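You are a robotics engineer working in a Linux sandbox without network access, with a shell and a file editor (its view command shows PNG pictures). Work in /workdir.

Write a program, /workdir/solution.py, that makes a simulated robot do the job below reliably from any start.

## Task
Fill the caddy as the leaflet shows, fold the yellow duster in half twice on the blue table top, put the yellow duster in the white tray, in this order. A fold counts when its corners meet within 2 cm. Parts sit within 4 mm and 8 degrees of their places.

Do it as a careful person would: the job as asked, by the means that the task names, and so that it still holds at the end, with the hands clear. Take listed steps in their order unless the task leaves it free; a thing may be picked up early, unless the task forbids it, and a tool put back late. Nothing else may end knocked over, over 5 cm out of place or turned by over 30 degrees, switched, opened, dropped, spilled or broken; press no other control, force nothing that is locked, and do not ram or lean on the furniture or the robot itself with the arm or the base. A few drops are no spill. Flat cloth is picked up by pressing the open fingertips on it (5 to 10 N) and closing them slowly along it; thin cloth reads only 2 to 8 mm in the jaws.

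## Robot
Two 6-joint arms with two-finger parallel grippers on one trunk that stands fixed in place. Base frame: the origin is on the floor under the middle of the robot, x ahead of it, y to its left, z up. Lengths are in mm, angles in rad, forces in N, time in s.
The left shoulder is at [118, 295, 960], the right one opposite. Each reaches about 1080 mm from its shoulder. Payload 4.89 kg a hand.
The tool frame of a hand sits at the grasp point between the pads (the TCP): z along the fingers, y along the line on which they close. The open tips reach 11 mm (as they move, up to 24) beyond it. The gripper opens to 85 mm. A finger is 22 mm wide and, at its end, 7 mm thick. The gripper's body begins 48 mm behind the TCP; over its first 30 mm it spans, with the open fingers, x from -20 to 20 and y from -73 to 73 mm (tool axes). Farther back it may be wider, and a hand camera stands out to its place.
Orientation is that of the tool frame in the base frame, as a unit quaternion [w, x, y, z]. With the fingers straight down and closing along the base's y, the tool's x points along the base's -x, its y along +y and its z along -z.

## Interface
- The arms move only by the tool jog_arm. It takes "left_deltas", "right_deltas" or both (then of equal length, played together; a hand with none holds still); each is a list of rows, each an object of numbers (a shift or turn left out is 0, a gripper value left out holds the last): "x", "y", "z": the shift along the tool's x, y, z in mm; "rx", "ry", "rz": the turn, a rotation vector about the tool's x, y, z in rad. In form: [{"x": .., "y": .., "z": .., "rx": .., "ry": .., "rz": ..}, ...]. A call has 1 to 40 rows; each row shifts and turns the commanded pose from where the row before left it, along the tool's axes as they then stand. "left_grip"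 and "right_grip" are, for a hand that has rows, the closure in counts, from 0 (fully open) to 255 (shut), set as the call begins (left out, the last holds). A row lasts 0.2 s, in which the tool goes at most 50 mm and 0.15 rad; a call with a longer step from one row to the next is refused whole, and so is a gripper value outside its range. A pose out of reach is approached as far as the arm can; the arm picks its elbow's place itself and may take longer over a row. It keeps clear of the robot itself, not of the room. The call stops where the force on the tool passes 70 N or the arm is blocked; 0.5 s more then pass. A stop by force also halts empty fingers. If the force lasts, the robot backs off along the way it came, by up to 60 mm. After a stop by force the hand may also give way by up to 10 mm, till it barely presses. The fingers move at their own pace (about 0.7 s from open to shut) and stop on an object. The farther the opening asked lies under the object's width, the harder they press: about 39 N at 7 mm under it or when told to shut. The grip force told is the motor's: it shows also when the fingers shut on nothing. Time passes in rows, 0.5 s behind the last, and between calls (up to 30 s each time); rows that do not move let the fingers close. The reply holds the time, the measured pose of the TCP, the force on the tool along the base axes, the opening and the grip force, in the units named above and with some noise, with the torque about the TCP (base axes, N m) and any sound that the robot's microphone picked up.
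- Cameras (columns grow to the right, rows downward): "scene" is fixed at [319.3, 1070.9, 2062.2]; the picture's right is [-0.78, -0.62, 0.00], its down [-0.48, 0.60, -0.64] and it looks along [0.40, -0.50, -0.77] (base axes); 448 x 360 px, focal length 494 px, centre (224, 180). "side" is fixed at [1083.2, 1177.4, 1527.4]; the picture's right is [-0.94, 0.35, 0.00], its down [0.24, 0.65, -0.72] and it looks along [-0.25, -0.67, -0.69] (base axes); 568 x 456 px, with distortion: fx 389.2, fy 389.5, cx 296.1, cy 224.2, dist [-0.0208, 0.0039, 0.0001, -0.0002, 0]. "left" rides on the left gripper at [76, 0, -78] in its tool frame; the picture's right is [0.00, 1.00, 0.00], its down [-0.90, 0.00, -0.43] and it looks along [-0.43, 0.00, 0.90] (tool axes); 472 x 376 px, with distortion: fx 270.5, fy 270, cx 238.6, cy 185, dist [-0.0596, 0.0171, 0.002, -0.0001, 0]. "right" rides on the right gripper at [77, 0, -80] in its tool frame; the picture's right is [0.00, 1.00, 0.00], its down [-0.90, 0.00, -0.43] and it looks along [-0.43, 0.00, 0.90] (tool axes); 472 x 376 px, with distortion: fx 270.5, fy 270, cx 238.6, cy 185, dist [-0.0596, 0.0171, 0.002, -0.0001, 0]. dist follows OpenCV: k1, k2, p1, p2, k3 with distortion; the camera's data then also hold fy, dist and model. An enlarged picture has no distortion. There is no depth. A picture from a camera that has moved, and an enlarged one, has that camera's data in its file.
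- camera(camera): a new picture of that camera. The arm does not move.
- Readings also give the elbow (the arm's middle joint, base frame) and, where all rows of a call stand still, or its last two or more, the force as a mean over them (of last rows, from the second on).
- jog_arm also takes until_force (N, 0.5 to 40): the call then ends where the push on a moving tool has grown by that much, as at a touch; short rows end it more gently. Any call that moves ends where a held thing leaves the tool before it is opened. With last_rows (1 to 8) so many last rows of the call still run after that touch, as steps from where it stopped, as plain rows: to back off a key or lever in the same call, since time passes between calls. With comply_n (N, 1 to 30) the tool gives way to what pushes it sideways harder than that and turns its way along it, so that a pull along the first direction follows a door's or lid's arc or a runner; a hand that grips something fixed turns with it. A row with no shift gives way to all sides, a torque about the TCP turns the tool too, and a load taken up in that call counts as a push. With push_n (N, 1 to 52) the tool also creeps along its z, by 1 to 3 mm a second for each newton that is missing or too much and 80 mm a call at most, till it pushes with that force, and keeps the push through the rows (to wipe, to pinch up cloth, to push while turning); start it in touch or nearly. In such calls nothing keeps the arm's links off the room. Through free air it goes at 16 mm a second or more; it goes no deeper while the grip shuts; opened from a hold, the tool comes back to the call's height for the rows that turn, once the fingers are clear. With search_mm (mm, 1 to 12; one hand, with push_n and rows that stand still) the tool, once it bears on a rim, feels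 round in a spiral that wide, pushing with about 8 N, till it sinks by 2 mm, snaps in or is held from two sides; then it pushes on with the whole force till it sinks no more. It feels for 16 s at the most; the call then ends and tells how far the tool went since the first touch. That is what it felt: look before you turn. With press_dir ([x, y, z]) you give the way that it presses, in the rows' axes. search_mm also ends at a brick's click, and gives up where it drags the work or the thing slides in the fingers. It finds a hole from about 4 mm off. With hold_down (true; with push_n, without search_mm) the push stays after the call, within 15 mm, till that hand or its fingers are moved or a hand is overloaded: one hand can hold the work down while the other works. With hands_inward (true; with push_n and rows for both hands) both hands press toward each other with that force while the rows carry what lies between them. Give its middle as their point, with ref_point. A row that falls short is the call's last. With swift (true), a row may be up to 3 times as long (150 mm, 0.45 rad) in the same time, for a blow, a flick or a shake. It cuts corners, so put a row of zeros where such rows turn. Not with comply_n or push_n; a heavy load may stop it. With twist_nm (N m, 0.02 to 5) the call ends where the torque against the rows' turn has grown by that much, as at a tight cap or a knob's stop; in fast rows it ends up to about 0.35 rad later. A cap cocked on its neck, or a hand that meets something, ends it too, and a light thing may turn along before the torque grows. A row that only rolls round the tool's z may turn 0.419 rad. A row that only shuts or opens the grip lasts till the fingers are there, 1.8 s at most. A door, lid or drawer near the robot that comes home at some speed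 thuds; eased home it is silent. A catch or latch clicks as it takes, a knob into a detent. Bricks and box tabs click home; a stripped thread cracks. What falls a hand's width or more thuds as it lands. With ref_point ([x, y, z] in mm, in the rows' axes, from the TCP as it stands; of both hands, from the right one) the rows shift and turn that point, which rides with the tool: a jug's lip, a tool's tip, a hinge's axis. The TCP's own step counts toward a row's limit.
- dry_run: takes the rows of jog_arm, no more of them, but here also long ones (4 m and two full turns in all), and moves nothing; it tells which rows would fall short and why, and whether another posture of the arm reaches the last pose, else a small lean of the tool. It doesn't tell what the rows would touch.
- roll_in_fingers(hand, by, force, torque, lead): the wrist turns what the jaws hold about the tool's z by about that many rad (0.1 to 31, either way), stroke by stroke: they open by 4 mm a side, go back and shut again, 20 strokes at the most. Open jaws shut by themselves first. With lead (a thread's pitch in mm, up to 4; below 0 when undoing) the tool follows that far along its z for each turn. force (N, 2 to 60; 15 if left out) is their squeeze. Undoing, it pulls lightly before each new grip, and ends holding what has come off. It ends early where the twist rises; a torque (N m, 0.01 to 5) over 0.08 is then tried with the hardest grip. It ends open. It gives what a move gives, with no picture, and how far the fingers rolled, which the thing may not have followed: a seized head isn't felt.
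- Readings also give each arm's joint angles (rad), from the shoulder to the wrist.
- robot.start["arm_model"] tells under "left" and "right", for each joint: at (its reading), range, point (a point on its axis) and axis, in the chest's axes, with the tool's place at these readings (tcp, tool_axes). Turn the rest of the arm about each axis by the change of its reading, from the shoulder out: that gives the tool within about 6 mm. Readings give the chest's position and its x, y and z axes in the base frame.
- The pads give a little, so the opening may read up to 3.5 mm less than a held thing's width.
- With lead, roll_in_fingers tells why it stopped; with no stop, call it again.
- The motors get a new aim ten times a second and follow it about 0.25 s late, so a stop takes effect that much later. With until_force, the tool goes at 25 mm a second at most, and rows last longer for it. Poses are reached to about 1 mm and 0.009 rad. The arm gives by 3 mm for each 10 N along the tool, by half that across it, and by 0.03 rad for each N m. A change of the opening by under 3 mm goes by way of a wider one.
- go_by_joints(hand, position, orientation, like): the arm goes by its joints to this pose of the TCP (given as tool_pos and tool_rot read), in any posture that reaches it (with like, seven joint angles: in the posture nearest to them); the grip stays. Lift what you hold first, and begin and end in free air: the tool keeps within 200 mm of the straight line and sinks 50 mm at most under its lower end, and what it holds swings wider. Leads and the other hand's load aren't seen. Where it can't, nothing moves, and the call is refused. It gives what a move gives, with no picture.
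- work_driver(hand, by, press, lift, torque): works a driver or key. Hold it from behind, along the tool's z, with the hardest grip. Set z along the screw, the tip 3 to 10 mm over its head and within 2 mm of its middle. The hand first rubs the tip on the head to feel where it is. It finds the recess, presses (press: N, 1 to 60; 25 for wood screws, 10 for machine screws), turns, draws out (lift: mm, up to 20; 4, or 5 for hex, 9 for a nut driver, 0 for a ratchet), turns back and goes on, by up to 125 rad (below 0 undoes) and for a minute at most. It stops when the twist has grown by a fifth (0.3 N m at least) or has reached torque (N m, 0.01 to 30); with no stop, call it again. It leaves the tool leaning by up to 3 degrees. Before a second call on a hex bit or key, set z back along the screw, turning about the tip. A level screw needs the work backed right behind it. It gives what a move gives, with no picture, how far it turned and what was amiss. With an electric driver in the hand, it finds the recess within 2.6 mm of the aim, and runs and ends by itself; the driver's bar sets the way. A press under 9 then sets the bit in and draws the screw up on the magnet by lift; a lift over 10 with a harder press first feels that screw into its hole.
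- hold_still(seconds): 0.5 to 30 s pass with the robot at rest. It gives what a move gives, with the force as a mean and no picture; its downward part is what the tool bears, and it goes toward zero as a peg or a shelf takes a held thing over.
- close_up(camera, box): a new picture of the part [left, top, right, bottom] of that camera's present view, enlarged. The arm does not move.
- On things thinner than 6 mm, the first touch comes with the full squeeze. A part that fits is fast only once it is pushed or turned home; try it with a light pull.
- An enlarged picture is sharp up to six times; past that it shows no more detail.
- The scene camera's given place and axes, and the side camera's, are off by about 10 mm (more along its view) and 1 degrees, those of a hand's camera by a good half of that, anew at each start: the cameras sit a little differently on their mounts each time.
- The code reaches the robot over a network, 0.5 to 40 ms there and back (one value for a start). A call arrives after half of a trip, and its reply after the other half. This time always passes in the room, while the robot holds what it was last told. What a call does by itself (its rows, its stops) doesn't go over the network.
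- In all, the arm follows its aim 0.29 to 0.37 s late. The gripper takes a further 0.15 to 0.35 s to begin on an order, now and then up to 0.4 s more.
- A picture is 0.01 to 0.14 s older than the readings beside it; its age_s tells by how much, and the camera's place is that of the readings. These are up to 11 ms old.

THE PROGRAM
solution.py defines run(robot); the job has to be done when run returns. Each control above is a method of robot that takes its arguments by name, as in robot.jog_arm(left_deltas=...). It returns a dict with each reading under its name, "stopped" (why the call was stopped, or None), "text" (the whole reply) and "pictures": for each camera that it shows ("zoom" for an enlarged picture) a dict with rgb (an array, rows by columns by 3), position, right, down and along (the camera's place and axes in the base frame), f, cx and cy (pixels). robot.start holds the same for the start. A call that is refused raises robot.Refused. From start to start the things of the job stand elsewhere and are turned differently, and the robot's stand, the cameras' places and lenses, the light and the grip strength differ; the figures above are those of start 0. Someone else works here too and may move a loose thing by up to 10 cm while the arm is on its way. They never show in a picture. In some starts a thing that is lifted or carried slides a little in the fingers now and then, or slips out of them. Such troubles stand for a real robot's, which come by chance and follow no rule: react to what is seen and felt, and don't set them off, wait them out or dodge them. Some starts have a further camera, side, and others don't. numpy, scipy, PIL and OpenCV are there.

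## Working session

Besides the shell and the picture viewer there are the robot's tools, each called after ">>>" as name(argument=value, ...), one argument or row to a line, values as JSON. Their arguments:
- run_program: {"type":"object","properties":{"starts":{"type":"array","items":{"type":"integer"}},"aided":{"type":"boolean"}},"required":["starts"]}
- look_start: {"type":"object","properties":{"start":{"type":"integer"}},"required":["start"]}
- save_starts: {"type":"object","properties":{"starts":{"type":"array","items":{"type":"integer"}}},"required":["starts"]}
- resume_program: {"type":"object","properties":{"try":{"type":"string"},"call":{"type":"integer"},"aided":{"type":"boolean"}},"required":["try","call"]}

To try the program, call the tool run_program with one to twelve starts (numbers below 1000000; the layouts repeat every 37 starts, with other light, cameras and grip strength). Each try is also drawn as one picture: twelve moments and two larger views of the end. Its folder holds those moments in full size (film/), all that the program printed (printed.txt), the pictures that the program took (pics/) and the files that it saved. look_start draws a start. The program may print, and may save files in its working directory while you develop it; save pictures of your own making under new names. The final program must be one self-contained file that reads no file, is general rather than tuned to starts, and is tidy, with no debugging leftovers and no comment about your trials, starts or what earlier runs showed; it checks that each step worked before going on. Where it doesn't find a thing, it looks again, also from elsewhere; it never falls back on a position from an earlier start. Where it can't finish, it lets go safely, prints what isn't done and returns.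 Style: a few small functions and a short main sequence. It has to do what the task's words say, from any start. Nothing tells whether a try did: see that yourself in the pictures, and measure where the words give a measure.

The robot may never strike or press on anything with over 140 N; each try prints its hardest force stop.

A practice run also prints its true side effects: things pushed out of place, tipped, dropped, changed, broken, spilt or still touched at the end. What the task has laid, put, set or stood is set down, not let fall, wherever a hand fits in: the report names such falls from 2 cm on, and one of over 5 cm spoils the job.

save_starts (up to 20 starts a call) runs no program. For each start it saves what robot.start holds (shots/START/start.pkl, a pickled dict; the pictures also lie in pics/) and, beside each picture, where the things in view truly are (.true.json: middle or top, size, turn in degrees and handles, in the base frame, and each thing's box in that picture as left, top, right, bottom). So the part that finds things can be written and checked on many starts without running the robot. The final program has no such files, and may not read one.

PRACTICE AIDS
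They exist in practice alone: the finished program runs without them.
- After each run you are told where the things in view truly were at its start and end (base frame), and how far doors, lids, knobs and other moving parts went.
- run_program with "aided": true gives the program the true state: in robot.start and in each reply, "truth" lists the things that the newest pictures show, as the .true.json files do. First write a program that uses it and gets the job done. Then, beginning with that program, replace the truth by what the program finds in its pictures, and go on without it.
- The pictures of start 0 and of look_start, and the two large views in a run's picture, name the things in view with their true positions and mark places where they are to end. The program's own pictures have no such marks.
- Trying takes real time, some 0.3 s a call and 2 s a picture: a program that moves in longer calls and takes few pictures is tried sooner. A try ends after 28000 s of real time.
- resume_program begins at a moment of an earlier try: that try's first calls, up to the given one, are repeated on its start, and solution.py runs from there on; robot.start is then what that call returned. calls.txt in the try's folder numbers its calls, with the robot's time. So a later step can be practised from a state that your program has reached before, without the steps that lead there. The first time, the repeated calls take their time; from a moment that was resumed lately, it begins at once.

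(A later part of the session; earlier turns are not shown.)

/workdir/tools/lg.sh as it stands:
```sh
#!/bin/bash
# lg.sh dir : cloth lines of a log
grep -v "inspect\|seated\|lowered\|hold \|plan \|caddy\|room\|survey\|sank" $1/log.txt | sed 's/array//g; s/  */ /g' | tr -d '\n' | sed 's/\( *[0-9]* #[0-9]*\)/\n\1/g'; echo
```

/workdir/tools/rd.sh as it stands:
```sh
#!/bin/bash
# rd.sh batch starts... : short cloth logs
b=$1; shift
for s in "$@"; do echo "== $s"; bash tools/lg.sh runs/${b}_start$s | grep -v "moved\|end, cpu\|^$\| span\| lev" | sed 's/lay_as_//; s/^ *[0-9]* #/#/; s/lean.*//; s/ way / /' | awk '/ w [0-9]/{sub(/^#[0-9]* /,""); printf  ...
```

```bash
cd /workdir; cat src/85_hands.py src/87_lanes.py src/88_outline.py; cat exp.py lab0.py
```

```text
# ---------------------------------------------------------------- hands on cloth
# A step of a hand is x, y, z of its fingertips, the bearing along which it closes, and how far its palm tips that way.
# A way is a list of steps for one or two hands, of which the first is on the cloth.

LEANS = np.radians(np.arange(-60, 61, 7.5))
BALL_RADII = np.r_[50, 55, 50, 50, np.full(14, 55), 105, 85]


def wrapped(angle):
    return (angle + np.pi) % (2 * np.pi) - np.pi


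def steps_at(points, bearings, tilts=0):
    return np.c_[points, bearings + np.zeros(len(points)), tilts + np.zeros(len(points))]


def grips(room, points, directions):
    """Steps with the fingertips on whatever lies under the points, closing along these directions."""
    return steps_at(np.c_[points[:, :2], room.ground(points)], bearing(directions))


def pair(middle, angle, span):
    """The places of two hands that stand this far apart along a line."""
    return middle + np.outer((span / 2, -span / 2), heading(np.float64(angle)))


def hand_options(arm, sky, step, flip, pinching):
    """The best poses of the hand for a step, and their costs. To pinch, it may only lean along the fingertips."""
    lean, tilt = (grid(LEANS[3:-3], [step[4]]) if pinching else grid(LEANS, [step[4], *LEANS])).T[..., None]
    out, ridge = heading(step[3]), heading(step[3] + np.pi / 2)
    fingers = np.sin(lean) * ridge - np.cos(lean) * (np.sin(tilt) * out + np.cos(tilt) * Z)
    rise = 11 * np.abs(np.sin(lean)) + np.maximum(sky.base + 3 + 16 * np.abs(np.sin(tilt)) - step[2], 0) * (not pinching)
    poses = frame(step[:3] + rise * Z, flip * ridge, fingers) @ pose(-finger_tip(0) * Z)
    costs = (lean ** 2 + (tilt - step[4]) ** 2)[:, 0]
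    best = np.flatnonzero(arm.reaches(poses) & (fingers[:, 2] < -0.4))
    best = best[np.argsort(costs[best])][:80]
    best = best[sky.hand_gap(arm, poses[best], 40 if pinching else 15, 3) > -12]
    return poses[best], costs[best]


def arm_balls(arm, poses):
    """Centres of balls that fill the hand, the wrist, the forearm and the upper arm."""
    links = arm.links(poses)
    aside = -135 * arm.side * arm.wrist(at(poses), axis(poses, 2))[0]
    upper = np.stack([links[:, -1] + aside, (links[:, -1] + arm.shoulder) / 2 + aside], axis=1)
    return np.concatenate([carry(poses, [(0, 0, -45), (0, 0, -105), (55, 0, -100), (0, 0, -170)]), links, upper], axis=1)


def stance(arms, sky, steps, flips, pinching):
    """Poses for a step of one or both hands that lean little and keep the arms apart; None if there are none."""
    options = [hand_options(arm, sky, step, flip, pinching) for arm, step, flip in zip(arms, steps, flips)]
    if not all(len(costs) for _, costs in options):
        return None
    if len(arms) == 1:
        return [options[0][0][0]]
    (first, first_costs), (second, second_costs) = options
    distances = norm(arm_balls(arms[0], first)[:, None, :, None] - arm_balls(arms[1], second)[:, None])
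    gaps = np.min(distances - BALL_RADII - BALL_RADII[:, None], axis=(2, 3))
    costs = first_costs[:, None] + second_costs + (np.maximum(55 - gaps, 0) / 45) ** 2
    i, j = np.unravel_index(costs.argmin(), costs.shape)
    return [first[i], second[j]] if gaps[i, j] > 20 else None


def hand_paths(arms, sky, way):
    """Each hand's poses along the way; None if one of its steps cannot be taken."""
    way, poses = np.array(way), {}
    upright = frame(way[..., :3], heading(way[..., 3] + np.pi / 2), -Z)
    rolls = [np.unwrap(arm.roll(upright[:, k])) for k, arm in enumerate(arms)]
    flips = [np.sign(np.cos((roll.max() + roll.min()) / 2)) for roll in rolls]
    for k in np.roll(range(len(way)), 1):
        poses[k] = stance(arms, sky, way[k], flips, k == 0)
        if poses[k] is None:
            return None
    return dict(zip(arms, np.swapaxes([poses[k] for k in range(len(way))], 0, 1)))


def strain(arm, points):
    """Grows with the lean that the hand needs to get to the points; infinite where it plainly cannot."""
    distance = norm((points - arm.shoulder)[..., :2])
    return np.where(distance < 1070, (np.maximum(distance - 880, 0) / 100) ** 2, np.inf)


def effort(arms, way):
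    """How far the hands must stretch on this way, and how much the arms cross."""
    points = np.array(way)[..., :3]
    crossing = unit(points[:, 0] - points[:, -1]) @ unit(arms[-1].shoulder - arms[0].shoulder)
    return sum(strain(arm, points[:, k]).max() for k, arm in enumerate(arms)) + 8 * max(crossing.max() - 0.2, 0)


def approach(arm, T):
    return [arm.within_reach(shifted(T, 170 * Z)), shifted(T, HOVER * Z)]


def easiest(sky, choices):
    """Of choices of a cost, arms and a way: the hands' paths for the best way that they can go, and that way."""
    costs = np.array([cost + effort(arms, way) for cost, arms, way in choices])
    for k in np.argsort(costs)[:min(60, np.isfinite(costs).sum())]:
        _, arms, way = choices[k]
        paths = hand_paths(arms, sky, way)
        if paths and can_move({arm: [*approach(arm, path[0]), *path] for arm, path in paths.items()}):
            return paths, np.array(way)
    raise Trouble("the hands cannot get to the duster")


def follow(paths, first, last=None, **options):
    return move({arm: path[first:last] for arm, path in paths.items()}, **options)


def touch_down(paths, opening, evenly=False):
    """Put the fingertips on the cloth where their paths begin; if asked, tip each hand till both of them bear alike."""
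    move({arm: [*approach(arm, path[0]), shifted(path[0], 28 * Z)] for arm, path in paths.items()}, speed=220, opening=opening)
    move({arm: [shifted(path[0], 28 * Z)] for arm, path in paths.items()})
    unloaded = {arm: arm.torque for arm in paths}
    for arm, path in paths.items():
        arm.go(shifted(path[0], -12 * Z), speed=25, until_force=4)
    rows = {arm: [np.zeros(6)] * 4 for arm in paths}
    for _ in range(3 * evenly):
        jog(rows, push_n=8)
        ridges = {arm: np.cross(axis(arm.pose, 1), Z) for arm in paths}
        torques = {arm: (arm.torque - unloaded[arm]) @ ridge for arm, ridge in ridges.items()}
        if max(map(abs, torques.values())) < 0.08:
            break
        for arm in paths:
            rows[arm] = [np.r_[0, 0, 0, 0.04 * torques[arm] * ridges[arm] @ arm.pose[:3, :3]], *rows[arm][1:]]


def pinch(paths, opening, thickness, evenly=False):
    """Press the open fingertips on the cloth, push it to under the next step, close them along it, and check on a
    short lift how much they hold."""
    touch_down(paths, opening, evenly)
    slack = {arm: (at(path[1]) - at(path[0])) * (1, 1, 0) for arm, path in paths.items()}
    if max(map(norm, slack.values())) > 8:
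        jog({arm: [np.zeros(6)] * 3 + [np.r_[by @ arm.pose[:3, :3] / 3, 0, 0, 0]] * 3 for arm, by in slack.items()}, push_n=5)
    jog({arm: [np.zeros(6)] * 6 for arm in paths}, opening=0, push_n=7)
    move({arm: [shifted(arm.pose, 12 * Z)] for arm in paths}, speed=60, opening=0)
    held = [arm.opening for arm in paths]
    if not all(thickness[0] < width < thickness[1] for width in held):
        move({arm: [shifted(arm.pose, -6 * Z)] for arm in paths}, speed=60)
        let_loose(paths, opening)
        raise Trouble(f"the fingers took {held} mm of the duster")


def draw_out(paths, k):
    """Part the two hands as their step k says, but only till the cloth is taut; they then keep that span."""
    if follow(paths, k, k + 1, speed=20, until_force=2.5):
        first, second = paths
        short = norm(at(paths[first][k]) - at(paths[second][k])) - norm(at(first.pose) - at(second.pose))
        inward = (short / 2 + 12) * unit(at(paths[second]) - at(paths[first]))
        paths[first], paths[second] = shifted(paths[first], inward), shifted(paths[second], -inward)
    follow(paths, k, k + 1)
    if not all(map(holds_cloth, paths)):
        raise Trouble("the duster slipped out of the fingers")


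def holds_cloth(arm):
    return 0.6 < arm.opening < 15 and arm.readings[arm.name + "_gripper_force"] > 2


def let_loose(arms, opening, backward=False):
    """Open the hands and take them off the cloth: straight up or, from under a layer, first backward."""
    jog({arm: [np.zeros(6)] for arm in arms}, opening=opening)
    away = {arm: shifted(arm.pose, -45 * (axis(arm.pose, 2) if backward else -Z)) for arm in arms}
    move({arm: [arm.within_reach(T)] for arm, T in away.items()}, speed=60)
    lift_clear(arms)


def lift_clear(arms):
    move({arm: [arm.within_reach(shifted(arm.pose, 60 * Z + 15 * level(arm.shoulder - at(arm.pose))))] for arm in arms}, speed=150)


# ---------------------------------------------------------------- where to lay cloth
# A lane is a pose on the table along whose x axis the hands draw the cloth that trails behind them.
# A profile lists for each step the x and z in the lane, and how far the palms tip forward.

DUSTER = 328
FROM_A_CORNER = [(-220, 460, 0), (-90, 395, 0), (45, 295, 0), (165, 155, 0), (222, 10, 0)]
FROM_THE_DIAGONAL = [(-290, 255, 0), (-290, 235, 0), (-220, 190, 0), (-108, 100, 0), (0, 10, 0)]
INTO_THE_TRAY = [(-270, 245, 0), (-260, 195, 0), (-190, 145, 0), (-110, 105, 0.1), (0, 65, 0.3), (79, 12, 0.55)]


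def as_a_fold(end, tilt):
    """The profile that lets the doubled duster hang free in front of the table, and draws it over the edge."""
    return [(-55, DUSTER / 2 + 25, 0), (-55, 50, 0), (10, 36, tilt / 2), (end, 12, tilt)]


def as_a_sheet(end):
    """The profile that draws the open duster over the table's edge, and then strokes its held edge forward."""
    return [(-55, DUSTER + 5, 0), (-55, 50, 0), (10, 40, 0), (end - 50, 33, 0), (end, 8, 0), (end + 20, 5, 0), (end + 40, 36, 0)]


def find_bay(room):
    """The lane from the table's front edge, near the board, in which the open duster finds room."""
    points = room.chart.points
    bad = 2 * room.on(points, "board") + 3 * room.on(points, "tray") + 4 * ~room.on(points, "table")
    bad = ndimage.gaussian_filter(bad + 10.0 * (room.on(points, "caddy") | room.clutter), 3)
    patch = grid(np.linspace(30, DUSTER + 20, 12), np.linspace(-1, 1, 61) * (DUSTER / 2 + 10), [0])
    poses = room.table @ pose(grid([-TABLE_HALF[0]], np.arange(-400, 400, 4), [0]))
    costs = room.chart.read(bad, carry(poses, patch)).mean(axis=1) + norm(at(poses) - at(room.board)) / 2000
    return poses[costs.argmin()]


def diagonal(room, side):
    """The lane through the middle of the bay that heads for its far corner on this side."""
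    return room.bay @ pose((DUSTER / 2 + 22) * X, side * np.pi / 4 * Z)


def stops_of(lane, profile):
    return carry(lane, np.insert(np.array(profile)[:, :2], 1, 0, axis=1))


def trailing(start, lane):
    """The two ways on which one hand lifts the cloth by a corner, turns that corner ahead and lays it out behind."""
    stops, turn = stops_of(lane, FROM_A_CORNER), wrapped(bearing(axis(lane, 1)) - start[0, 3])
    lift = [start, np.c_[start[:, :2], stops[0, 2] - 100, start[:, 3:]]]
    return [lift + [steps_at(stop[None], start[:, 3] + by) for stop in stops] for by in (turn, turn - 2 * np.pi * np.sign(turn))]


def laying(start, span, lane, side, profile):
    """The way on which two hands lift the cloth, part to this span, turn square to the lane and follow the profile."""
    middle, line = start[:, :3].mean(axis=0), bearing(start[0, :3] - start[1, :3])
    stops, turn = stops_of(lane, profile), wrapped(bearing(side * axis(lane, 1)) - line)
    top, closing = np.r_[middle[:2], stops[0, 2]], start[:, 3]
    way = [start + (0, 0, rise, 0, 0) for rise in (0, 60, top[2] - middle[2])]
    way += [steps_at(pair(top + t * (stops[0] - top), line + t * turn, span), closing + t * turn) for t in (0, 0.5)]
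    forward = heading(closing + turn) @ axis(lane, 0)
    return np.array(way + [steps_at(pair(stop, line + turn, span), closing + turn, tilt * forward)
                           for stop, (_, _, tilt) in zip(stops, profile)])


# ---------------------------------------------------------------- seeing the duster

class Duster:
    """What the duster's outline tells: its sharp tips, the four-cornered shape nearest to it, and how it is folded."""

    def __init__(self, outline):
        self.outline, self.middle = outline, outline.mean(axis=0)
        self.share = cv2.contourArea(np.float32(outline[:, :2])) / DUSTER ** 2
        back, ahead = (np.array([unit(np.roll(outline, way * k, axis=0) - outline) for k in (6, 18)]) for way in (1, -1))
        angles = np.arctan2(np.cross(ahead, back)[..., 2], dot(ahead, back)) % (2 * np.pi)
        blunt = (0.7, 0.3) @ angles
        tips = (blunt == ndimage.minimum_filter1d(blunt, 31, mode="wrap")) & (blunt < 2.6)
        self.tips, self.bluntness = outline[tips], np.maximum(blunt[tips] - 1.8, 0)
        self.outward = -unit(back[1] + ahead[1])[tips]
        self.corners = self.four_corners()
        self.sides = norm(np.roll(self.corners, -1, axis=0) - self.corners)
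        rim = np.concatenate([spaced(a, b, 1.5) for a, b in zip(self.corners, np.roll(self.corners, -1, axis=0))])
        self.cuts = cKDTree(outline).query(self.corners)[0]
        self.ragged = max(cKDTree(rim).query(outline)[0].max(), self.cuts.max())

    def four_corners(self):
        """Where the lines meet that fit the middles of the outline's four sides."""
        middle, size, angle = cv2.minAreaRect(np.float32(self.outline[:, :2]))
        self.size = np.sort(size)
        T = pose(np.r_[middle, self.middle[2]], np.radians(angle) * Z)
        own, lines = local(T, self.outline) / np.r_[size, 2] * 2, []
        for normal in (-Y, X, Y, -X):
            side = self.outline[own @ normal > 1.3 * np.abs(own @ np.cross(Z, normal)), :2]
            dx, dy, x, y = cv2.fitLine(np.float32(side), cv2.DIST_L1, 0, 0.01, 0.01).ravel() if len(side) > 1 else np.zeros(4)
            lines.append(np.cross((x, y, 1), (x + dx, y + dy, 1.0)))
        crossings = np.cross(np.roll(lines, 1, axis=0), lines)
        if np.abs(crossings[:, 2]).min() < 0.7:
            return box(T, np.divide(size, 2), 0)[[0, 4, 6, 2]]
        return crossings / crossings[:, 2:] * (1, 1, self.middle[2])

    def legs(self):
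        """If the duster lies folded on its diagonal: each end of that fold, its width, and the corner to which its edge runs."""
        hull = self.outline[cv2.convexHull(np.float32(self.outline[:, :2]), returnPoints=False)[:, 0]]
        ends = max(permutations(hull, 2), key=lambda ends: norm(ends[0] - ends[1]))
        legs = []
        for end, other in permutations(ends) if norm(ends[0] - ends[1]) > 390 and 0.42 < self.share < 0.62 else ():
            rays = self.outline - end
            edge = unit(min(rays[np.abs(norm(rays) - DUSTER) < 40], key=lambda ray: unit(ray) @ (other - end)))
            length = (rays @ edge)[norm(np.cross(rays, edge)) < 5].max()
            if edge @ unit(other - end) < 0.87:
                near = rays[norm(rays) < 45]
                legs.append((end, norm(near[:, None] - near).max(), end + length * edge))
        return legs

    def square(self, opens):
        """The pose of the duster's middle, with its x axis along the diagonal from the corner that lies this way."""
        k = np.argmax(self.corners @ opens)
        return frame(self.corners.mean(axis=0), self.corners[k - 2] - self.corners[k], Z)

    def lies_folded(self, times):
        """Whether the outline is that of the duster folded in half so many times, with its corners together."""
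        wanted = DUSTER / np.array(((1, 1), (2, 1), (2, 2))[times])
        return self.ragged < 14 and np.all(self.size < wanted * 1.04 + 5) and np.all(np.sort(self.sides)[::2] > wanted - 12)


def see_duster(arms, room, sky, near, height=2):
    """The duster as it shows from right above. Where it is not near the spot, the table is searched."""
    park(arms[1])
    chart = Chart(shifted(room.table, height * Z), TABLE_HALF + 10, 1)
    for spot in (near, *carry(room.table, grid([-100], [-350, 0, 350], [0]))):
        yellow, width = np.zeros(chart.shape), None
        for _ in range(2):
            go_to_look(arms[0], room.table, spot - 45 * axis(room.table, 0), (15, 0, 470), sky=sky)
            view = snap(arms[0], spot if width else None, width)
            share, seen = chart.share([view], duster_pixels)
            yellow = np.where(seen > 0.9, share, yellow)
            patch = next(blobs(yellow > 0.5), None)
            if patch is None:
                break
            spot = chart.points[patch].mean(axis=0)
            width = 2 * norm(chart.points[patch] - spot).max() + 40
        else:
            cells = max(cv2.findContours(np.uint8(patch), cv2.RETR_EXTERNAL, cv2.CHAIN_APPROX_NONE)[0], key=len)[:, 0]
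            return Duster(ndimage.gaussian_filter1d(chart.points[cells[:, 1], cells[:, 0]], 1, axis=0, mode="wrap"))
    raise Trouble("the duster was not found")

_MOST = 4
WHICH, BESIDE, STROKE, OPEN = 0, 40, False, (70, 70)
def where(tag, paths):
    arm = next(iter(paths)); _R.camera(camera=arm.name)
    log('  ' + tag, state(), 'tips', tf([tip(a) for a in paths]), *['%.1f' % a.opening for a in paths])
def _run(robot):
    global WHICH, BESIDE, STROKE, OPEN
    arms, room = cloth_room(robot); arm = arms[0]
    k = ticket(arm.name); G.most = 30
    WHICH, BESIDE = (0 if arm.side > 0 or k in (1, 4) else 1), (36, 48)[k // 3]
    STROKE, OPEN = k % 2 == 1, ((70, 70), (70, 70), (39, 70))[k % 3]
    log('variant', k, 'which', WHICH, BESIDE, 'stroke', STROKE, OPEN)
    room.duster[:], room.bay = False, find_bay(room); near = carry(room.bay, [DUSTER / 2 * X])[0]
    made, patted, opens, shapes, spreads, slid = 0, False, np.zeros(3), [], 0, 0
    for n in range(24):
        sky = Skyline(room, PARTS)
        try:
            duster = see_duster(arms, room, sky, near, 2 + 3 * made)
            if not patted and (made or duster.share > 0.97 and duster.ragged < 22):
                pat_corners(arm, room, sky, duster); patted = True
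            elif made == 0 and not duster.lies_folded(0):
                spreads += 1
                if spreads > 7: return
                patted = False; spread_out(arms, room, sky, duster, shapes)
            elif made < 2:
                opens = fold(arms, room, sky, duster, opens); made += 1; patted = False
                near = carry(room.bay, [DUSTER / 4 * X])[0]
            else:
                square = duster.square(opens); clamp = clamping(arm, room, square)
                if clamp is None:
                    slid += 1
                    if slid > 2: return
                    find_tray(arm, room, sky); opens = bring_to_the_edge(arm, room, sky, square)
                else:
                    log('slope %.2f' % np.arcsin(-clamp[4][2, 2]))
                    put_in_tray(arm, room, sky, clamp); duster = see_duster(arms, room, sky, at(room.tray), 12); find_tray(arm, room, sky); return
        except Trouble as trouble:
            print(trouble)
            with suppress(Trouble): put_down(arms, room, sky)

# ======== cloth logging
import os, sys, json, glob
def ticket(name=''):
    for k in range(99):
        try: os.mkdir('/tmp/queue/%s%d' % (name, k)); return k
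        except FileExistsError: pass
G = SimpleNamespace(room=None, arms=None, rounds=0, most=7)
def true_corners(): return np.array((_R.truth.get('yellow duster') or {}).get('own_corners') or np.zeros((4, 3)), float)
def tf(p, n=3): return str(local(G.room.table, np.asarray(p)[..., :3])[..., :n].round().astype(int).tolist()).replace(' ', '').replace('],[', ' ').replace('[[', '[').replace(']]', ']')
def state():
    C = true_corners()
    if not C.any(): return ''
    d = np.sort(norm(C[:, None] - C)[np.triu_indices(4, 1)])
    return tf(C) + (' SPREAD %d' % d[-1] if d[-1] < 90 else ' GAPS %d %d' % tuple(d[:2]) if d[1] < 70 else '')
def tip(arm): return carry(arm.pose, [finger_tip(arm.opening) * Z])[0]
def peek(arms, width=70):
    for arm in arms:
        lens = arm.lens; p = local(arm.pose @ arm.camera_in_tool, tip(arm)); size = np.array(lens['rgb'].shape[1::-1])
        m = np.array([lens['cx'], lens['cy']]) + lens['f'] * p[:2] / p[2]; half = size * min(0.999, lens["f"] * width / p[2] / size[1]) / 2
        m = np.clip(m, half, size - half); _R.close_up(camera=arm.name, box=np.r_[m - half, m + half].tolist())
def _seen(d, arms, room, *a):
    G.room, G.arms = room, arms
    log('SEE %.2f' % d.share, d.size.round(), 'rag %d' % d.ragged, 'TRI' * bool(d.legs()), *['F%d' % t for t in range(3) if d.lies_folded(t)], state(), norm(true_corners() - np.roll(true_corners(), 1, 0)).round().astype(int) if d.share > 0.58 else '')
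    G.rounds += 1
    if G.rounds >= G.most: raise _Enough()
def _easy(r, sky, ch):
    p, w = r
    if G.room: log(' way', sys._getframe(2).f_code.co_name, ''.join(a.name[0] for a in p), tf(w[0], 2), tf(w[-1], 2), 'lean', [[int(np.degrees(np.arccos(min(1, -q[k][2, 2])))) for k in (0, -1)] for q in p.values()])
if 'OFFLINE' not in os.environ:
    _after('see_duster', _seen); _after('easiest', _easy)
    _after('pinch', lambda r, paths, *a, **k: (log(' w', *['%.1f/%d' % (a.opening, a.readings[a.name + '_gripper_force']) for a in paths])))
    _after('can_move', lambda r, p: r or log(' dry run says no'))
    _after('draw_out', lambda r, paths, k: log(' span %d' % norm(np.subtract(*map(tip, paths)))))
    _after('find_tray', lambda r, arm, room, sky: log(' tray', tf(at(room.tray)), 'corners in it', local(room.tray, true_corners())[:, :2].round().astype(int).tolist()))
def true_parts():
    for part in PARTS:
        t = _R.truth.get(part.name); h = part.shape.height
        part.pose = t and pose(t['centre'], np.radians(t['yaw'] + 90) * Z) @ pose(turn=(t['tilt'] > 45) * np.pi / 2 * X) @ pose(-h / 2 * Z)
def clear_parts(arm, room):
    spots = [room.table @ pose((-260 + 55 * (k % 5), 440 + 60 * (k // 5), 0) if arm.side > 0 else (170 + 60 * (k // 5), -250 - 60 * (k % 5), 0)) for k in range(7)]
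    for part in sorted([p for p in PARTS if p.pose is not None], key=lambda p: -middle_of(p)[2]):
        if local(room.table, middle_of(part))[1] > 205: continue
        c = middle_of(part); low = part.pose[2, 2] < 0.7
        hold = frame(c * [1, 1, 0] + (760 + 4 if low else c[2] + part.shape.height / 2 - 2) * Z, axis(part.pose, 2) if low else axis(part.pose, 0), -Z)
        if abs(arm.roll(hold)) > 1.6: hold = hold @ pose(turn=np.pi * Z)
        sky = Skyline(room, PARTS); travel(arm, sky, shifted(hold, 70 * Z), opening=68, speed=240); arm.go(hold); arm.grip(0); part.pose = None
        goal = shifted(hold, (at(spots.pop(0)) - c) * [1, 1, 0])
        try:
            arm.go(arm.within_reach(shifted(hold, 170 * Z)), shifted(goal, 170 * Z), shifted(goal, 12 * Z), speed=240)
            arm.go(shifted(goal, -12 * Z), speed=25, until_force=3)
        except Trouble: pass
        arm.grip(68); arm.go(shifted(arm.pose, 150 * Z), speed=240)
def cloth_room(robot):
    readings = dict(robot.start); arms = [Arm(robot, name, readings) for name in ("left", "right")]
    table = find_table(robot, arms); arms = sorted(arms, key=lambda arm: norm(arm.shoulder - at(table)))
    park(arms[1]); room = explore(arms[0], table); true_parts(); clear_parts(arms[0], room)
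    G.room, G.arms = room, arms
    pickle.dump((arms[0].name, arms[0].mount_error, arms[0].balance, {k: v for k, v in room.__dict__.items() if k not in ('chart', 'fine')}, robot.start['arm_model'], robot.start['pictures'], {k: v for k, v in robot.start.items() if k not in ('pictures', 'truth', 'text')}), open('state.pkl', 'wb'))
    return arms, room
def resumed_room(robot, d):
    name, me, bal, rd, _, pics, st = pickle.load(open('/workdir/runs/%s/state.pkl' % d, 'rb'))
    now = robot.start; robot.start = dict(st, pictures=pics); readings = dict(robot.start)
    arms = sorted([Arm(robot, n, readings) for n in ('left', 'right')], key=lambda a: a.name != name)
    readings.update({k: v for k, v in now.items() if k != 'pictures'})
    arms[0].mount_error, arms[0].balance = me, bal; room = Room(rd['table']); room.__dict__.update(rd)
    room.duster = room.duster * False; room.bay = find_bay(room); G.room, G.arms = room, arms
    return arms, room
```

```bash
cd /workdir; cat src/10_geom.py src/20_arm.py; cat dev.py; cat mk.sh; ls tools old old/*
```

```text
"""Fill the track care caddy, fold the yellow duster twice and lay it in the white tray.

Lengths are in mm. A pose is a 4 x 4 matrix; most helpers also take stacks of poses.
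"""
import copy
from contextlib import suppress
from itertools import permutations, product
from types import SimpleNamespace

import cv2
import numpy as np
from scipy import linalg, ndimage
from scipy.spatial import cKDTree
from scipy.spatial.transform import Rotation

X, Y, Z = np.eye(3)


class Trouble(Exception):
    """A step did not work out."""


# ---------------------------------------------------------------- geometry

def norm(v):
    return np.linalg.norm(v, axis=-1)


def unit(v):
    return np.asarray(v, float) / np.maximum(norm(v), 1e-9)[..., None]


def dot(a, b):
    return np.sum(a * b, axis=-1)


def pose(shift=(0, 0, 0), turn=(0, 0, 0)):
    """The pose with this position and this rotation vector."""
    shift, turn = np.broadcast_arrays(np.asarray(shift, float), np.asarray(turn, float))
    T = np.zeros(shift.shape[:-1] + (4, 4))
    T[..., :3, :3] = Rotation.from_rotvec(turn.reshape(-1, 3).copy()).as_matrix().reshape(shift.shape + (3,))
    T[..., :3, 3], T[..., 3, 3] = shift, 1
    return T


def frame(origin, x, z):
    """The pose at origin with this z axis, and its x axis as near to x as can be."""
    origin, x, z = np.broadcast_arrays(origin, x, unit(z))
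    y = unit(np.cross(z, x))
    T = pose(origin)
    T[..., :3, :3] = np.stack([np.cross(y, z), y, z], axis=-1)
    return T


def at(T):
    return T[..., :3, 3]


def axis(T, k):
    return T[..., :3, k]


def carry(T, points):
    """Points (n x 3) given in T, expressed in T's parent frame."""
    return np.asarray(points, float) @ np.swapaxes(T[..., :3, :3], -1, -2) + at(T)[..., None, :]


def local(T, points):
    """Points given in T's parent frame, expressed in T."""
    return (points - at(T)) @ T[:3, :3]


def shifted(T, by):
    return pose(by) @ T


def step_between(A, B):
    """Shift and rotation vector that take pose A to pose B, in A's axes."""
    D = np.linalg.inv(A) @ B
    return np.r_[at(D), Rotation.from_matrix(D[:3, :3]).as_rotvec()]


def heading(angle):
    return np.stack([np.cos(angle), np.sin(angle), 0 * angle], axis=-1)


def bearing(v):
    return np.arctan2(v[..., 1], v[..., 0])


def level(v):
    return unit(v * [1, 1, 0])


def grid(*ranges):
    """All combinations of the ranges' values, one per row."""
    return np.stack(np.meshgrid(*ranges, indexing="ij"), axis=-1).reshape(-1, len(ranges)).astype(float)


# ---------------------------------------------------------------- arms

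UPPER_ARM, FOREARM, WRIST_OFFSET, WRIST_LINK, TOOL_LENGTH = 425, 392, 134, 100, 242
REACH = 803
MOST_ROLL = 2.95
FULLY_OPEN = 85


def finger_tip(opening):
    """How far the fingers reach beyond the TCP."""
    return 24 - 13 * (opening / FULLY_OPEN) ** 2.7


def finger_points(opening):
    """Points on the skin of the two fingers and their links (2 x n x 3), in the tool frame."""
    tip, pad = finger_tip(opening), opening / 2
    cuts = np.array([(tip, pad, pad + 7, 11), (tip - 7, pad, pad + 13, 11), (tip - 37, pad, pad + 17, 11),
                     (tip - 47, 0.8 * pad + 2, pad + 31, 19), (-48, 0, 52 + 0.5 * pad, 20), (-90, 0, 63 + 0.2 * pad, 20)])
    cuts = np.concatenate([np.linspace(a, b, n) for a, b, n in zip(cuts, cuts[1:], (2, 5, 3, 4, 4))])
    across, along = np.array([(a, b) for a, b in grid([-1, -0.5, 0, 0.5, 1], [0, 0.33, 0.67, 1]) if abs(a) == 1 or b % 1 == 0]).T
    z, inner, outer, half = cuts.T[..., None]
    finger = np.stack(np.broadcast_arrays(half * across, inner + along * (outer - inner), z), axis=-1).reshape(-1, 3)
    return np.array([finger, finger * [1, -1, 1]])


HAND_BODY = np.concatenate([
    grid(np.linspace(66, 98, 3), [-14, 0, 14], [-118, -100, -80]),
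    grid([-54, -36, 40], [-17, 0, 17], [-124, -103, -82]),
    [np.r_[40 * heading(a)[:2], z] for a, z in grid(np.arange(12) * np.pi / 6, np.arange(-230, -90, 19))]])


class Arm:
    """One arm: its latest readings, its kinematics and its hand camera."""

    def __init__(self, robot, name, readings):
        self.robot, self.name, self.readings = robot, name, readings
        self.side = 1 if name == "left" else -1
        self.shoulder = np.array(robot.start["arm_model"][name]["point"][0]) + robot.start["chest position"]
        self.lens = lens = robot.start["pictures"][name]
        self.camera_in_tool = np.linalg.inv(self.pose) @ frame(lens["position"], lens["right"], lens["along"])
        self.mount_error, self.balance = np.eye(4), None

    @property
    def pose(self):
        return pose(self.readings[self.name + "_tool_pos"],
                    Rotation.from_quat(np.roll(self.readings[self.name + "_tool_rot"], -1)).as_rotvec())

    @property
    def opening(self):
        return self.readings[self.name + "_grip_width"]

    @property
    def holds(self):
        return self.readings[self.name + "_gripper_force"] > 10 and self.opening > 0.3

    @property
    def force(self):
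        return np.array(self.readings[self.name + "_ft_force"])

    @property
    def torque(self):
        return np.array(self.readings[self.name + "_ft_torque"])

    def wrist(self, tcp, z):
        """Normal of the arm's plane, direction of the last wrist link, and that link's inner end."""
        centre = tcp - TOOL_LENGTH * z - self.shoulder
        swing = bearing(centre) + self.side * np.arcsin(np.minimum(1, WRIST_OFFSET / norm(centre[..., :2])))
        normal = heading(swing + np.pi / 2)
        link = unit(np.cross(z, normal))
        return normal, link, centre - WRIST_LINK * link + self.side * WRIST_OFFSET * normal

    def roll(self, T):
        _, link, _ = self.wrist(at(T), axis(T, 2))
        return np.arctan2(dot(axis(T, 2), np.cross(link, axis(T, 0))), -dot(link, axis(T, 0)))

    def rolled(self, tcp, z, roll):
        """The tool pose with this position, finger direction and angle of the last joint."""
        _, link, _ = self.wrist(tcp, z)
        return frame(tcp, np.sin(roll)[..., None] * np.cross(z, link) - np.cos(roll)[..., None] * link, z)

    def reaches(self, T):
        normal, _, inner = self.wrist(at(T), axis(T, 2))
        outward = dot(inner, np.cross(normal, Z))
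        return (norm(inner) < REACH) & (outward > 120) & (np.abs(self.roll(T)) < MOST_ROLL)

    def links(self, T):
        """Centres of balls of about 50 mm radius that fill the wrist and the forearm."""
        normal, link, inner = self.wrist(at(T), axis(T, 2))
        span = np.minimum(norm(inner), UPPER_ARM + FOREARM - 1)[..., None]
        ahead = (UPPER_ARM ** 2 - FOREARM ** 2 + span ** 2) / (2 * span)
        elbow = ahead * unit(inner) + np.sqrt(UPPER_ARM ** 2 - ahead ** 2) * np.cross(unit(inner), normal)
        joint = inner - self.side * WRIST_OFFSET * normal
        balls = [joint + s * link for s in (0, 50, 100)] + [inner + self.side * s * normal for s in (-80, -35, 15)]
        balls += [inner + t * (elbow - inner) for t in np.linspace(0.12, 1, 8)]
        return np.stack(balls, axis=-2) + self.shoulder

    def between(self, A, B, count):
        """Poses from A to B on a straight line, with the last joint turning evenly within its range."""
        t = np.arange(1, count + 1) / count
        blend = lambda a, b: a + np.multiply.outer(t, b - a)
        return self.rolled(blend(at(A), at(B)), unit(blend(axis(A, 2), axis(B, 2))), blend(self.roll(A), self.roll(B)))

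    def rows_needed(self, A, B, speed):
        turns = Rotation.from_matrix(np.r_[[A], self.between(A, B, 20)][:, :3, :3])
        fastest = 20 * (turns[:-1].inv() * turns[1:]).magnitude().max()
        return int(max(norm(at(B) - at(A)) / (0.2 * speed), fastest / 0.135)) + 1

    def within_reach(self, T):
        """The pose, drawn toward the shoulder as far as it takes to reach it."""
        poses = shifted(T, np.outer(np.arange(0, 200, 5), level(self.shoulder - at(T))))
        return poses[np.argmax(self.reaches(poses))]

    def go(self, *path, **options):
        return move({self: path}, **options)

    def settle_at(self, T, **options):
        """Go to T and trim away what is left of the error."""
        for _ in range(3):
            self.go(T, **options)
            error = step_between(self.pose, T)
            if norm(error[:3]) < 0.6 and norm(error[3:]) < 0.007:
                break

    def grip(self, opening, **options):
        jog({self: [np.zeros(6)] * options.pop("rows", 1)}, opening=opening, **options)


def as_deltas(rows, first=0):
    """Up to 40 rows of each arm, in the form that the robot takes."""
    return {arm.name + "_deltas": [dict(zip(("x", "y", "z", "rx", "ry", "rz"), map(float, step)))
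                                   for step in steps[first:first + 40]] for arm, steps in rows.items()}


def jog(rows, opening=None, **options):
    """Play rows of steps on one or both arms. True if the call ended at a touch that was asked for."""
    first = next(iter(rows))
    for start in range(0, len(rows[first]), 40):
        grips = {arm.name + "_grip": int(np.clip(255 - 3 * opening, 0, 255)) for arm in rows} if opening is not None else {}
        try:
            first.readings.update(first.robot.jog_arm(**as_deltas(rows, start), **(grips if start == 0 else {}), **options))
        except first.robot.Refused as refusal:
            raise Trouble(f"a move was refused: {refusal}")
        stop = first.readings["stopped"]
        if stop and "as much as was asked" not in stop and ("search_mm" not in options or "left the tool" in stop):
            raise Trouble(f"a move {stop}")
        if stop:
            return True
    return False


def rows_along(paths, speed=None):
    """Rows that take one or both arms through equally many poses in step: at this speed, or else three to a pose."""
    trail = {arm: [arm.pose] for arm in paths}
    for goals in zip(*paths.values()):
        count = max(arm.rows_needed(trail[arm][-1], goal, speed) for arm, goal in zip(paths, goals)) if speed else 3
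        for arm, goal in zip(paths, goals):
            trail[arm] += list(arm.between(trail[arm][-1], goal, count))
    return {arm: [step_between(A, B) for A, B in zip(poses, poses[1:])] for arm, poses in trail.items()}


def move(paths, speed=200, **options):
    rows = rows_along(paths, speed)
    if "until_force" not in options:
        rows = {arm: r + [np.zeros(6)] for arm, r in rows.items()}
    touched = jog(rows, **options)
    if not touched and any(norm(at(arm.pose) - at(path[-1])) > 20 for arm, path in paths.items()):
        raise Trouble("a move fell short")
    return touched


def can_move(paths):
    """Whether the robot's own dry run finds the paths free."""
    robot = next(iter(paths)).robot
    try:
        return "fall short" not in robot.dry_run(**as_deltas(rows_along(paths)))["text"]
    except robot.Refused:
        return False


# ======== development harness (not part of the final program)
import pickle, time, traceback, builtins, functools
_run = run
np.set_printoptions(suppress=True, precision=1, linewidth=200)
def _offline(r): return type(r).__name__ == 'Replay'
class _Rec:
    def __init__(s, robot):
        s.robot, s.Refused, s.start, s.calls, s.truth, s.t = robot, robot.Refused, robot.start, [], {}, 0
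        s.f = open('rec.pkl', 'wb') if not _offline(robot) else None
        s.keep('start', {}, robot.start)
    def keep(s, name, k, r):
        s.calls.append(name); s.t = r.get('time_s', s.t)
        for t in r.get('truth') or []:
            o = s.truth.get(t['name']); c = lambda t: np.array(t.get('centre', t.get('top')), float)
            if o and norm(c(t) - c(o)) > 4 and t['name'] != _HELD[0] and _L and 'duster' not in t['name']: log('  moved', t['name'], c(t) - c(o), t.get('tilt'))
            s.truth[t['name']] = t
        if r.get('stopped') and 'as much as was asked' not in r['stopped'] and _L: log('  stop:', r['stopped'][:110])
        if s.f:
            r = dict(r, text=r.get('text', '')[:300] if r.get('stopped') or k.get('search_mm') else ''); r['truth'] = [{q: t.get(q) for q in ('name', 'centre', 'top', 'yaw', 'tilt', 'own_corners', 'lies_open', 'top_z') if q in t} for t in r.get('truth') or []]; k = {q: (len(v) if q.endswith('deltas') else v) for q, v in k.items()}; r['pictures'] = {n: dict(p, rgb=None) for n, p in (r.get('pictures') or {}).items()}
            pickle.dump((name, k, r), s.f); s.f.flush()
    def __getattr__(s, name):
        def call(**k):
            try: r = getattr(s.robot, name)(**k)
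            except s.Refused as e:
                s.keep(name, k, {'refused': str(e)}); raise
            s.keep(name, k, r); return r
        return call
_R = None; _L = None; _HELD = [None]
def log(*a):
    _L.write('%5.0f #%d ' % (_R.t, len(_R.calls) - 1) + ' '.join(('%.2f' % x) if isinstance(x, float) else str(x) for x in a) + '\n'); _L.flush()
_TROUBLES = [0]
class _Enough(BaseException): pass
def print(*a):
    log('!!', *a); _TROUBLES[0] += 1
    if _TROUBLES[0] >= _MOST and not _offline(_R.robot): raise _Enough()
_MOST = 4
def _err(part, T=None):
    T = part.pose if T is None else T; t = _R.truth.get(part.name)
    if T is None or not t: return '-'
    c = carry(T, [[0, 0, part.shape.height / 2]])[0]; tilt = np.degrees(np.arccos(np.clip(T[2, 2], -1, 1)))
    return '%s/%.0f(%d)' % (c - t['centre'] if norm(c - t['centre']) > 1.8 else 'ok', tilt, t['tilt'])
def _after(name, f):
    g = globals()[name]
    @functools.wraps(g)
    def h(*a, **k):
        r = g(*a, **k); f(r, *a, **k); return r
    globals()[name] = h
_after('explore', lambda r, arm, t: log('room', at(r.table), np.degrees(bearing(axis(r.table, 0))), 'caddy', at(r.caddy) - _R.truth.get('track care caddy', {}).get('centre', 0), 'mount', at(arm.mount_error)))
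_after('survey', lambda r, *a, **k: log('survey', *[p.name.replace('wheel ', '')[:4] + ':' + _err(p) for p in PARTS if not p.placed and (p.pose is None or not _R.truth.get(p.name) or norm(middle_of(p) - _R.truth[p.name]['centre']) > 4)]))
_after('inspect', lambda r, arm, room, p: log('inspect', p.name, len(r), _err(p)))
_after('plan_transfer', lambda r, *a: (not r or r.cost > 4) and log('plan', *([r.cost, 'tilts', int(np.degrees(np.arccos(min(1, -(r.start @ r.hold)[2, 2])))), int(np.degrees(np.arccos(min(1, -(r.goal @ r.hold)[2, 2])))), 'open', r.pick_opening, r.place_opening] if r else [None])))
_after('pick', lambda r, arm, room, p, *a: _HELD.__setitem__(0, p.name))
_c = [None]
def _tc(r, room, views, *a):
    if not r and len(views) > 2 or (_c[0] is not None and room.caddy is not _c[0]): log('caddy', r, len(views), at(room.caddy) - _R.truth.get('track care caddy', {}).get('centre', 0))
    _c[0] = room.caddy
_after('track_caddy', _tc)
_after('lower', lambda r, arm, t: at(arm.pose)[2] - at(t)[2] > 3 and log('lowered', at(arm.pose)[2] - at(t)[2]))
_after('seen_hold', lambda r, arm, p, hold: (r is not hold or not _err(p, arm.pose @ np.linalg.inv(r)).startswith('ok')) and log('hold', step_between(r, hold) * [1, 1, 1, 57, 57, 57] if r is not hold else 'kept', 'true', _err(p, arm.pose @ np.linalg.inv(r))))
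_after('seen_seated', lambda r, arm, room, p: log('seated', r, _err(p)))
_after('put_aside', lambda r, arm, room, p, *a: log('aside', p.name, r))
def run(robot):
    global _R, _L
    _L = open('log.txt' if not _offline(robot) else '/tmp/replay_log.txt', 'w'); _R = _Rec(robot)
    try: _run(_R)
    except _Enough: pass
    except Exception:
        log(traceback.format_exc()[-900:])
        if _offline(robot): raise
    log('end, cpu', time.process_time()); _L.close(); _R.f and _R.f.close()
#!/bin/bash
cd /workdir; cat "$@" > solution.py; python3 -m py_compile solution.py
old/85_old.py
old/90_old.py
old/exp.py

old:
85_old.py
90_old.py
exp.py
v032
v034
v035
v038

old/v032:
85_hands.py
87_lanes.py
88_outline.py
90_duster.py
lab0.py

old/v034:
85_hands.py
87_lanes.py
88_outline.py
90_duster.py
exp.py
lab2.py

old/v035:
10_geom.py
20_arm.py
30_view.py
40_shapes.py
50_room.py
60_parts.py
70_plan.py
75_look.py
80_caddy.py
85_hands.py
87_lanes.py
88_outline.py
90_duster.py
99_main.py
base.py
exp.py
kin0.py
lab0.py

old/v038:
10_geom.py
20_arm.py
30_view.py
40_shapes.py
50_room.py
60_parts.py
70_plan.py
75_look.py
80_caddy.py
85_hands.py
87_lanes.py
88_outline.py
90_duster.py
99_main.py
base.py
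exp.py
kin0.py
lab0.py

tools:
calls.py
cases.py
data.py
ed.py
folds.py
lg.sh
meas.py
mosaic.py
outl.py
pics.py
plan_test.py
rd.sh
replay.py
show.sh
truth.py
```

```bash
cd /workdir
bash tools/rd.sh 041 10 20 22 | grep -v -e pat_corners -e "slide [lr]" -e "dry run" | cut -c1-230
```

```text
== 10
#52 variant 5 which 0 48 stroke True (39, 70)
#59 SEE 0.24 [168. 216.] rag 52 [-115,-29,1 -70,-96,23 -239,-58,1 -226,35,1]
#60 triangle lr [-226,-17 -73,-88] [17,109 -265,-173]  w 3.5/19 2.4/19
#80 SEE 0.47 [301. 301.] rag 184 TRI [-248,132,1 -248,-152,30 -134,136,4 45,78,23]
#81 sheet lr [-246,101 -242,-149] [55,98 55,-162]  w 2.3/19 2.7/19
#102 SEE 0.76 [274. 337.] rag 31 [32,89,13 81,-122,7 -254,-114,1 -246,105,1] [279 217 335 219]
#103 sheet lr [-232,-156 27,-152] [55,109 55,-173]  w 3.4/20 2.0/20
#124 SEE 0.79 [266. 335.] rag 8 [-223,-208,1 -30,-191,8 -5,124,5 -215,121,14] [329 194 317 210]
#125 sheet lr [-208,105 -211,-184] [55,109 55,-173]  w 2.5/20 2.3/20
#145 SEE 1.01 [334. 338.] rag 11 F0 [38,-200,14 -286,-194,7 -283,140,1 50,117,1] [317 324 334 334]
#172 SEE 1.02 [335. 337.] rag 8 F0 [43,-203,9 -286,-195,4 -283,140,1 52,121,2] [324 329 335 335]
#173 fold lr [-119,111 -124,-174] [-235,114 -235,-178]  w 2.2/20 2.3/19
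#182 hanging [-346,-202,38 -358,-196,37 -362,134,34 -353,127,33] GAPS 11 13 tips [-367,115,187 -364,-178,190] 2.2 2.3
#185 laid [-305,-201,-67 -324,-197,-67 -323,134,-66 -312,128,-68] GAPS 12 19 tips [-235,112,12 -234,-179,9] 2.2 2.3
#189 released [-306,-203,-80 -321,-198,-79 -321,132,-81 -312,126,-82] GAPS 10 15 tips [-207,115,95 -204,-188,93] 22.1 22.4
#205 SEE 0.52 [171. 336.] rag 3 F1 [-315,-199,0 -311,-195,6 -309,132,6 -313,130,5] GAPS 4 8
#232 SEE 0.52 [171. 337.] rag 4 F1 [-314,-201,1 -310,-197,6 -309,132,4 -313,132,1] GAPS 5 7
#233 fold lr [-169,-34 -291,-34] [-235,30 -235,-94]  w 4.3/20 10.7/17
#244 hanging [-382,-19,1 -356,-113,63 -364,-106,48 -389,-34,7] GAPS 17 18 tips [-366,30,193 -364,-95,192] 3.6 10.5
#247 laid [-354,24,-78 -319,-107,-47 -332,-94,-59 -352,-2,-79] GAPS 21 26 tips [-235,31,17 -237,-96,16] 3.6 10.5
#251 released [-349,16,-101 -316,-111,-55 -329,-92,-66 -335,-14,-98] GAPS 25 33 tips [-205,33,102 -205,-108,99] 21.7 22.5
#267 SEE 0.28 [177. 199.] rag 37 [-337,32,3 -292,-106,1 -304,-91,5 -336,-8,-3] GAPS 19 40
#294 SEE 0.29 [177. 209.] rag 46 [-329,38,4 -286,-102,1 -293,-91,5 -330,-4,1] GAPS 13 42
#297 tray [-53,-405,22] corners in it [[-474, -218], [-329, -193], [-341, -199], [-432, -225]]
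#314 SEE 0.27 [178. 214.] rag 46 [-319,29,1 -336,-114,-23 -343,-102,-14 -334,-8,-12] GAPS 16 41
#316 slope 0.40
#319 round it [-319,29,1 -336,-114,-23 -343,-102,-14 -334,-8,-12] GAPS 16 41 tips [-331,-105,9] 85.3
#321 clamped [-319,29,1 -316,-108,3 -346,-101,14 -334,-8,-12] GAPS 32 41 tips [-320,-102,4] 3.1
#323 hanging [-342,-4,-24 -222,-76,238 -226,-61,264 -323,33,2] GAPS 30 49 tips [-224,-69,238] 3.1
#324 put_in_tray l [-224,-69] [-5,-342] 
#327 laid [-201,-560,8 2,-348,22 -10,-326,41 -162,-524,13] GAPS 31 53 tips [-4,-343,19] 3.1
#337 SEE 0.35 [177. 309.] rag 37 [-198,-567,1 -6,-349,19 -15,-315,7 -163,-525,13] GAPS 37 55
#340 tray [-50,-404,22] corners in it [[143, -167], [-50, 51], [-85, 45], [106, -127]]
== 20
#52 variant 2 which 0 36 stroke False (39, 70)
#59 SEE 0.24 [168. 216.] rag 52 [-114,-29,1 -69,-96,23 -238,-58,1 -225,35,1]
#60 triangle lr [-222,-7 -71,-90] [17,113 -265,-169]  w 2.8/38 1.9/38
#80 SEE 0.48 [237. 381.] rag 134 [-258,140,1 -234,-165,23 -129,127,6 36,96,1]
#81 fetch l [-237,-161] [33,129]  w 2.3/39
#98 SEE 0.37 [130. 423.] rag 77 [-11,41,1 51,146,17 -85,-21,1 -273,-123,1]
#99 triangle lr [6,130 -269,-112] [17,113 -265,-169]  w 2.4/38 2.1/39
#119 SEE 0.45 [218. 426.] rag 145 TRI [-227,119,1 63,94,10 -247,64,1 -262,-162,1]
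#120 sheet lr [-213,116 -252,-147] [-25,124 -25,-180]  w 2.0/38 2.5/38
#149 SEE 0.69 [309. 321.] rag 29 [32,107,14 -267,16,1 -193,-226,1 -3,-203,21] [312 313 253 192]
#150 sheet lr [-251,6 -176,-187] [-25,113 -25,-169]  w 2.4/17 2.7/38
#179 SEE 0.99 [333. 335.] rag 13 F0 [-282,118,1 27,131,18 64,-195,1 -250,-201,17] [321 310 329 314]
#206 SEE 1.00 [334. 337.] rag 13 F0 [-281,122,1 25,132,14 64,-195,1 -255,-206,12] [329 306 330 319]
#207 fold lr [34,-26 -250,-40] [-170,117 -170,-173]  w 2.2/38 1.8/38
#217 hanging [-359,-188,38 -379,110,44 -335,132,38 -348,-184,36] GAPS 11 49 tips [-364,115,192 -364,-172,189] 2.2 1.8
#220 laid [-316,-195,1 -315,111,19 -323,137,-5 -320,-190,0] GAPS 6 36 tips [-172,116,13 -171,-174,15] 2.2 1.8
#224 released [-315,-194,1 -315,113,19 -324,139,-6 -320,-190,0] GAPS 6 37 tips [-162,119,111 -178,-203,114] 21.9 21.9
#240 SEE 0.51 [167. 337.] rag 3 F1 [-294,-193,1 -291,113,20 -302,140,1 -298,-188,1] GAPS 6 34
#267 SEE 0.51 [167. 338.] rag 4 F1 [-291,-196,1 -293,121,16 -303,139,1 -295,-192,1] GAPS 5 25
#268 fold lr [-158,-28 -275,-30] [-235,32 -235,-88]  w 2.9/39 3.9/38
#279 hanging [-348,-106,56 -380,-80,67 -350,-77,37 -359,-107,56] SPREAD 42 tips [-363,32,194 -366,-87,192] 2.9 3.9
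#282 laid [-322,-109,-48 -340,-81,-35 -321,-77,-69 -332,-109,-43] SPREAD 42 tips [-235,33,15 -234,-88,16] 2.9 3.9
#286 released [-257,-121,-739 -346,-103,-727 -226,-95,-737 -282,-110,-733] GAPS 27 40 tips [-224,53,109 -230,-108,117] 21.8 21.7
#308 !! the duster was not found
#324 !! the duster was not found
#340 !! the duster was not found
#356 !! the duster was not found
== 22
#35 stop: stopped in row 8 (left hand): the held thing left the tool; the commanded pose is now the measured one
#51 variant 3 which 0 48 stroke True (70, 70)
#58 SEE 0.24 [176. 212.] rag 38 [-115,-31,3 -70,-98,25 -239,-60,3 -226,33,3]
#59 triangle lr [-232,-3 -70,-90] [17,105 -265,-177]  w 2.8/20 2.2/20
#79 SEE 0.47 [297. 304.] rag 183 TRI [-263,111,3 -263,-175,17 -160,128,6 36,67,3]
#80 sheet lr [-258,83 -254,-163] [-25,94 -25,-166] 
#91 !! the fingers took [25.9, 2.7] mm of the duster
#101 SEE 0.47 [227. 392.] rag 136 TRI [-268,104,3 -257,-174,12 -166,122,8 34,70,8]
#102 sheet lr [-214,84 -259,-157] [-25,94 -25,-166]  w 2.0/20 3.1/20
#132 SEE 0.62 [279. 304.] rag 30 [-84,100,5 37,-141,34 -226,-93,3 -279,86,6] [196 271 269 187]
#133 sheet lr [-262,69 -215,-128] [-25,105 -25,-177]  w 2.0/20 2.1/21
#162 SEE 0.86 [297. 335.] rag 18 [-306,75,8 -278,-199,37 -1,-142,5 9,94,17] [316 277 285 237]
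#163 sheet lr [3,79 -276,58] [-25,105 -25,-177]  w 2.5/20 2.5/20
#193 SEE 0.98 [337. 348.] rag 23 [20,-216,16 -301,-186,15 -282,115,3 50,89,3] [307 322 302 333]
#194 sheet lr [-268,113 -290,-164] [-25,105 -25,-177]  w 4.2/20 2.4/21
#223 SEE 0.98 [322. 336.] rag 5 F0 [-302,-194,3 28,-199,8 28,100,19 -289,114,13] [308 330 299 317]
#250 SEE 0.99 [324. 339.] rag 6 [-301,-194,3 31,-200,6 39,104,17 -289,115,12] [309 332 304 328]
#251 sheet lr [-276,110 -287,-168] [-25,105 -25,-177]  w 2.7/20 2.6/21
#280 SEE 1.02 [339. 350.] rag 19 [55,-175,17 -263,-178,14 -268,148,3 47,149,6] [324 318 326 315]
#307 SEE 1.02 [340. 349.] rag 17 [66,-170,13 -264,-181,13 -278,150,13 44,150,9] [321 330 331 322]
```

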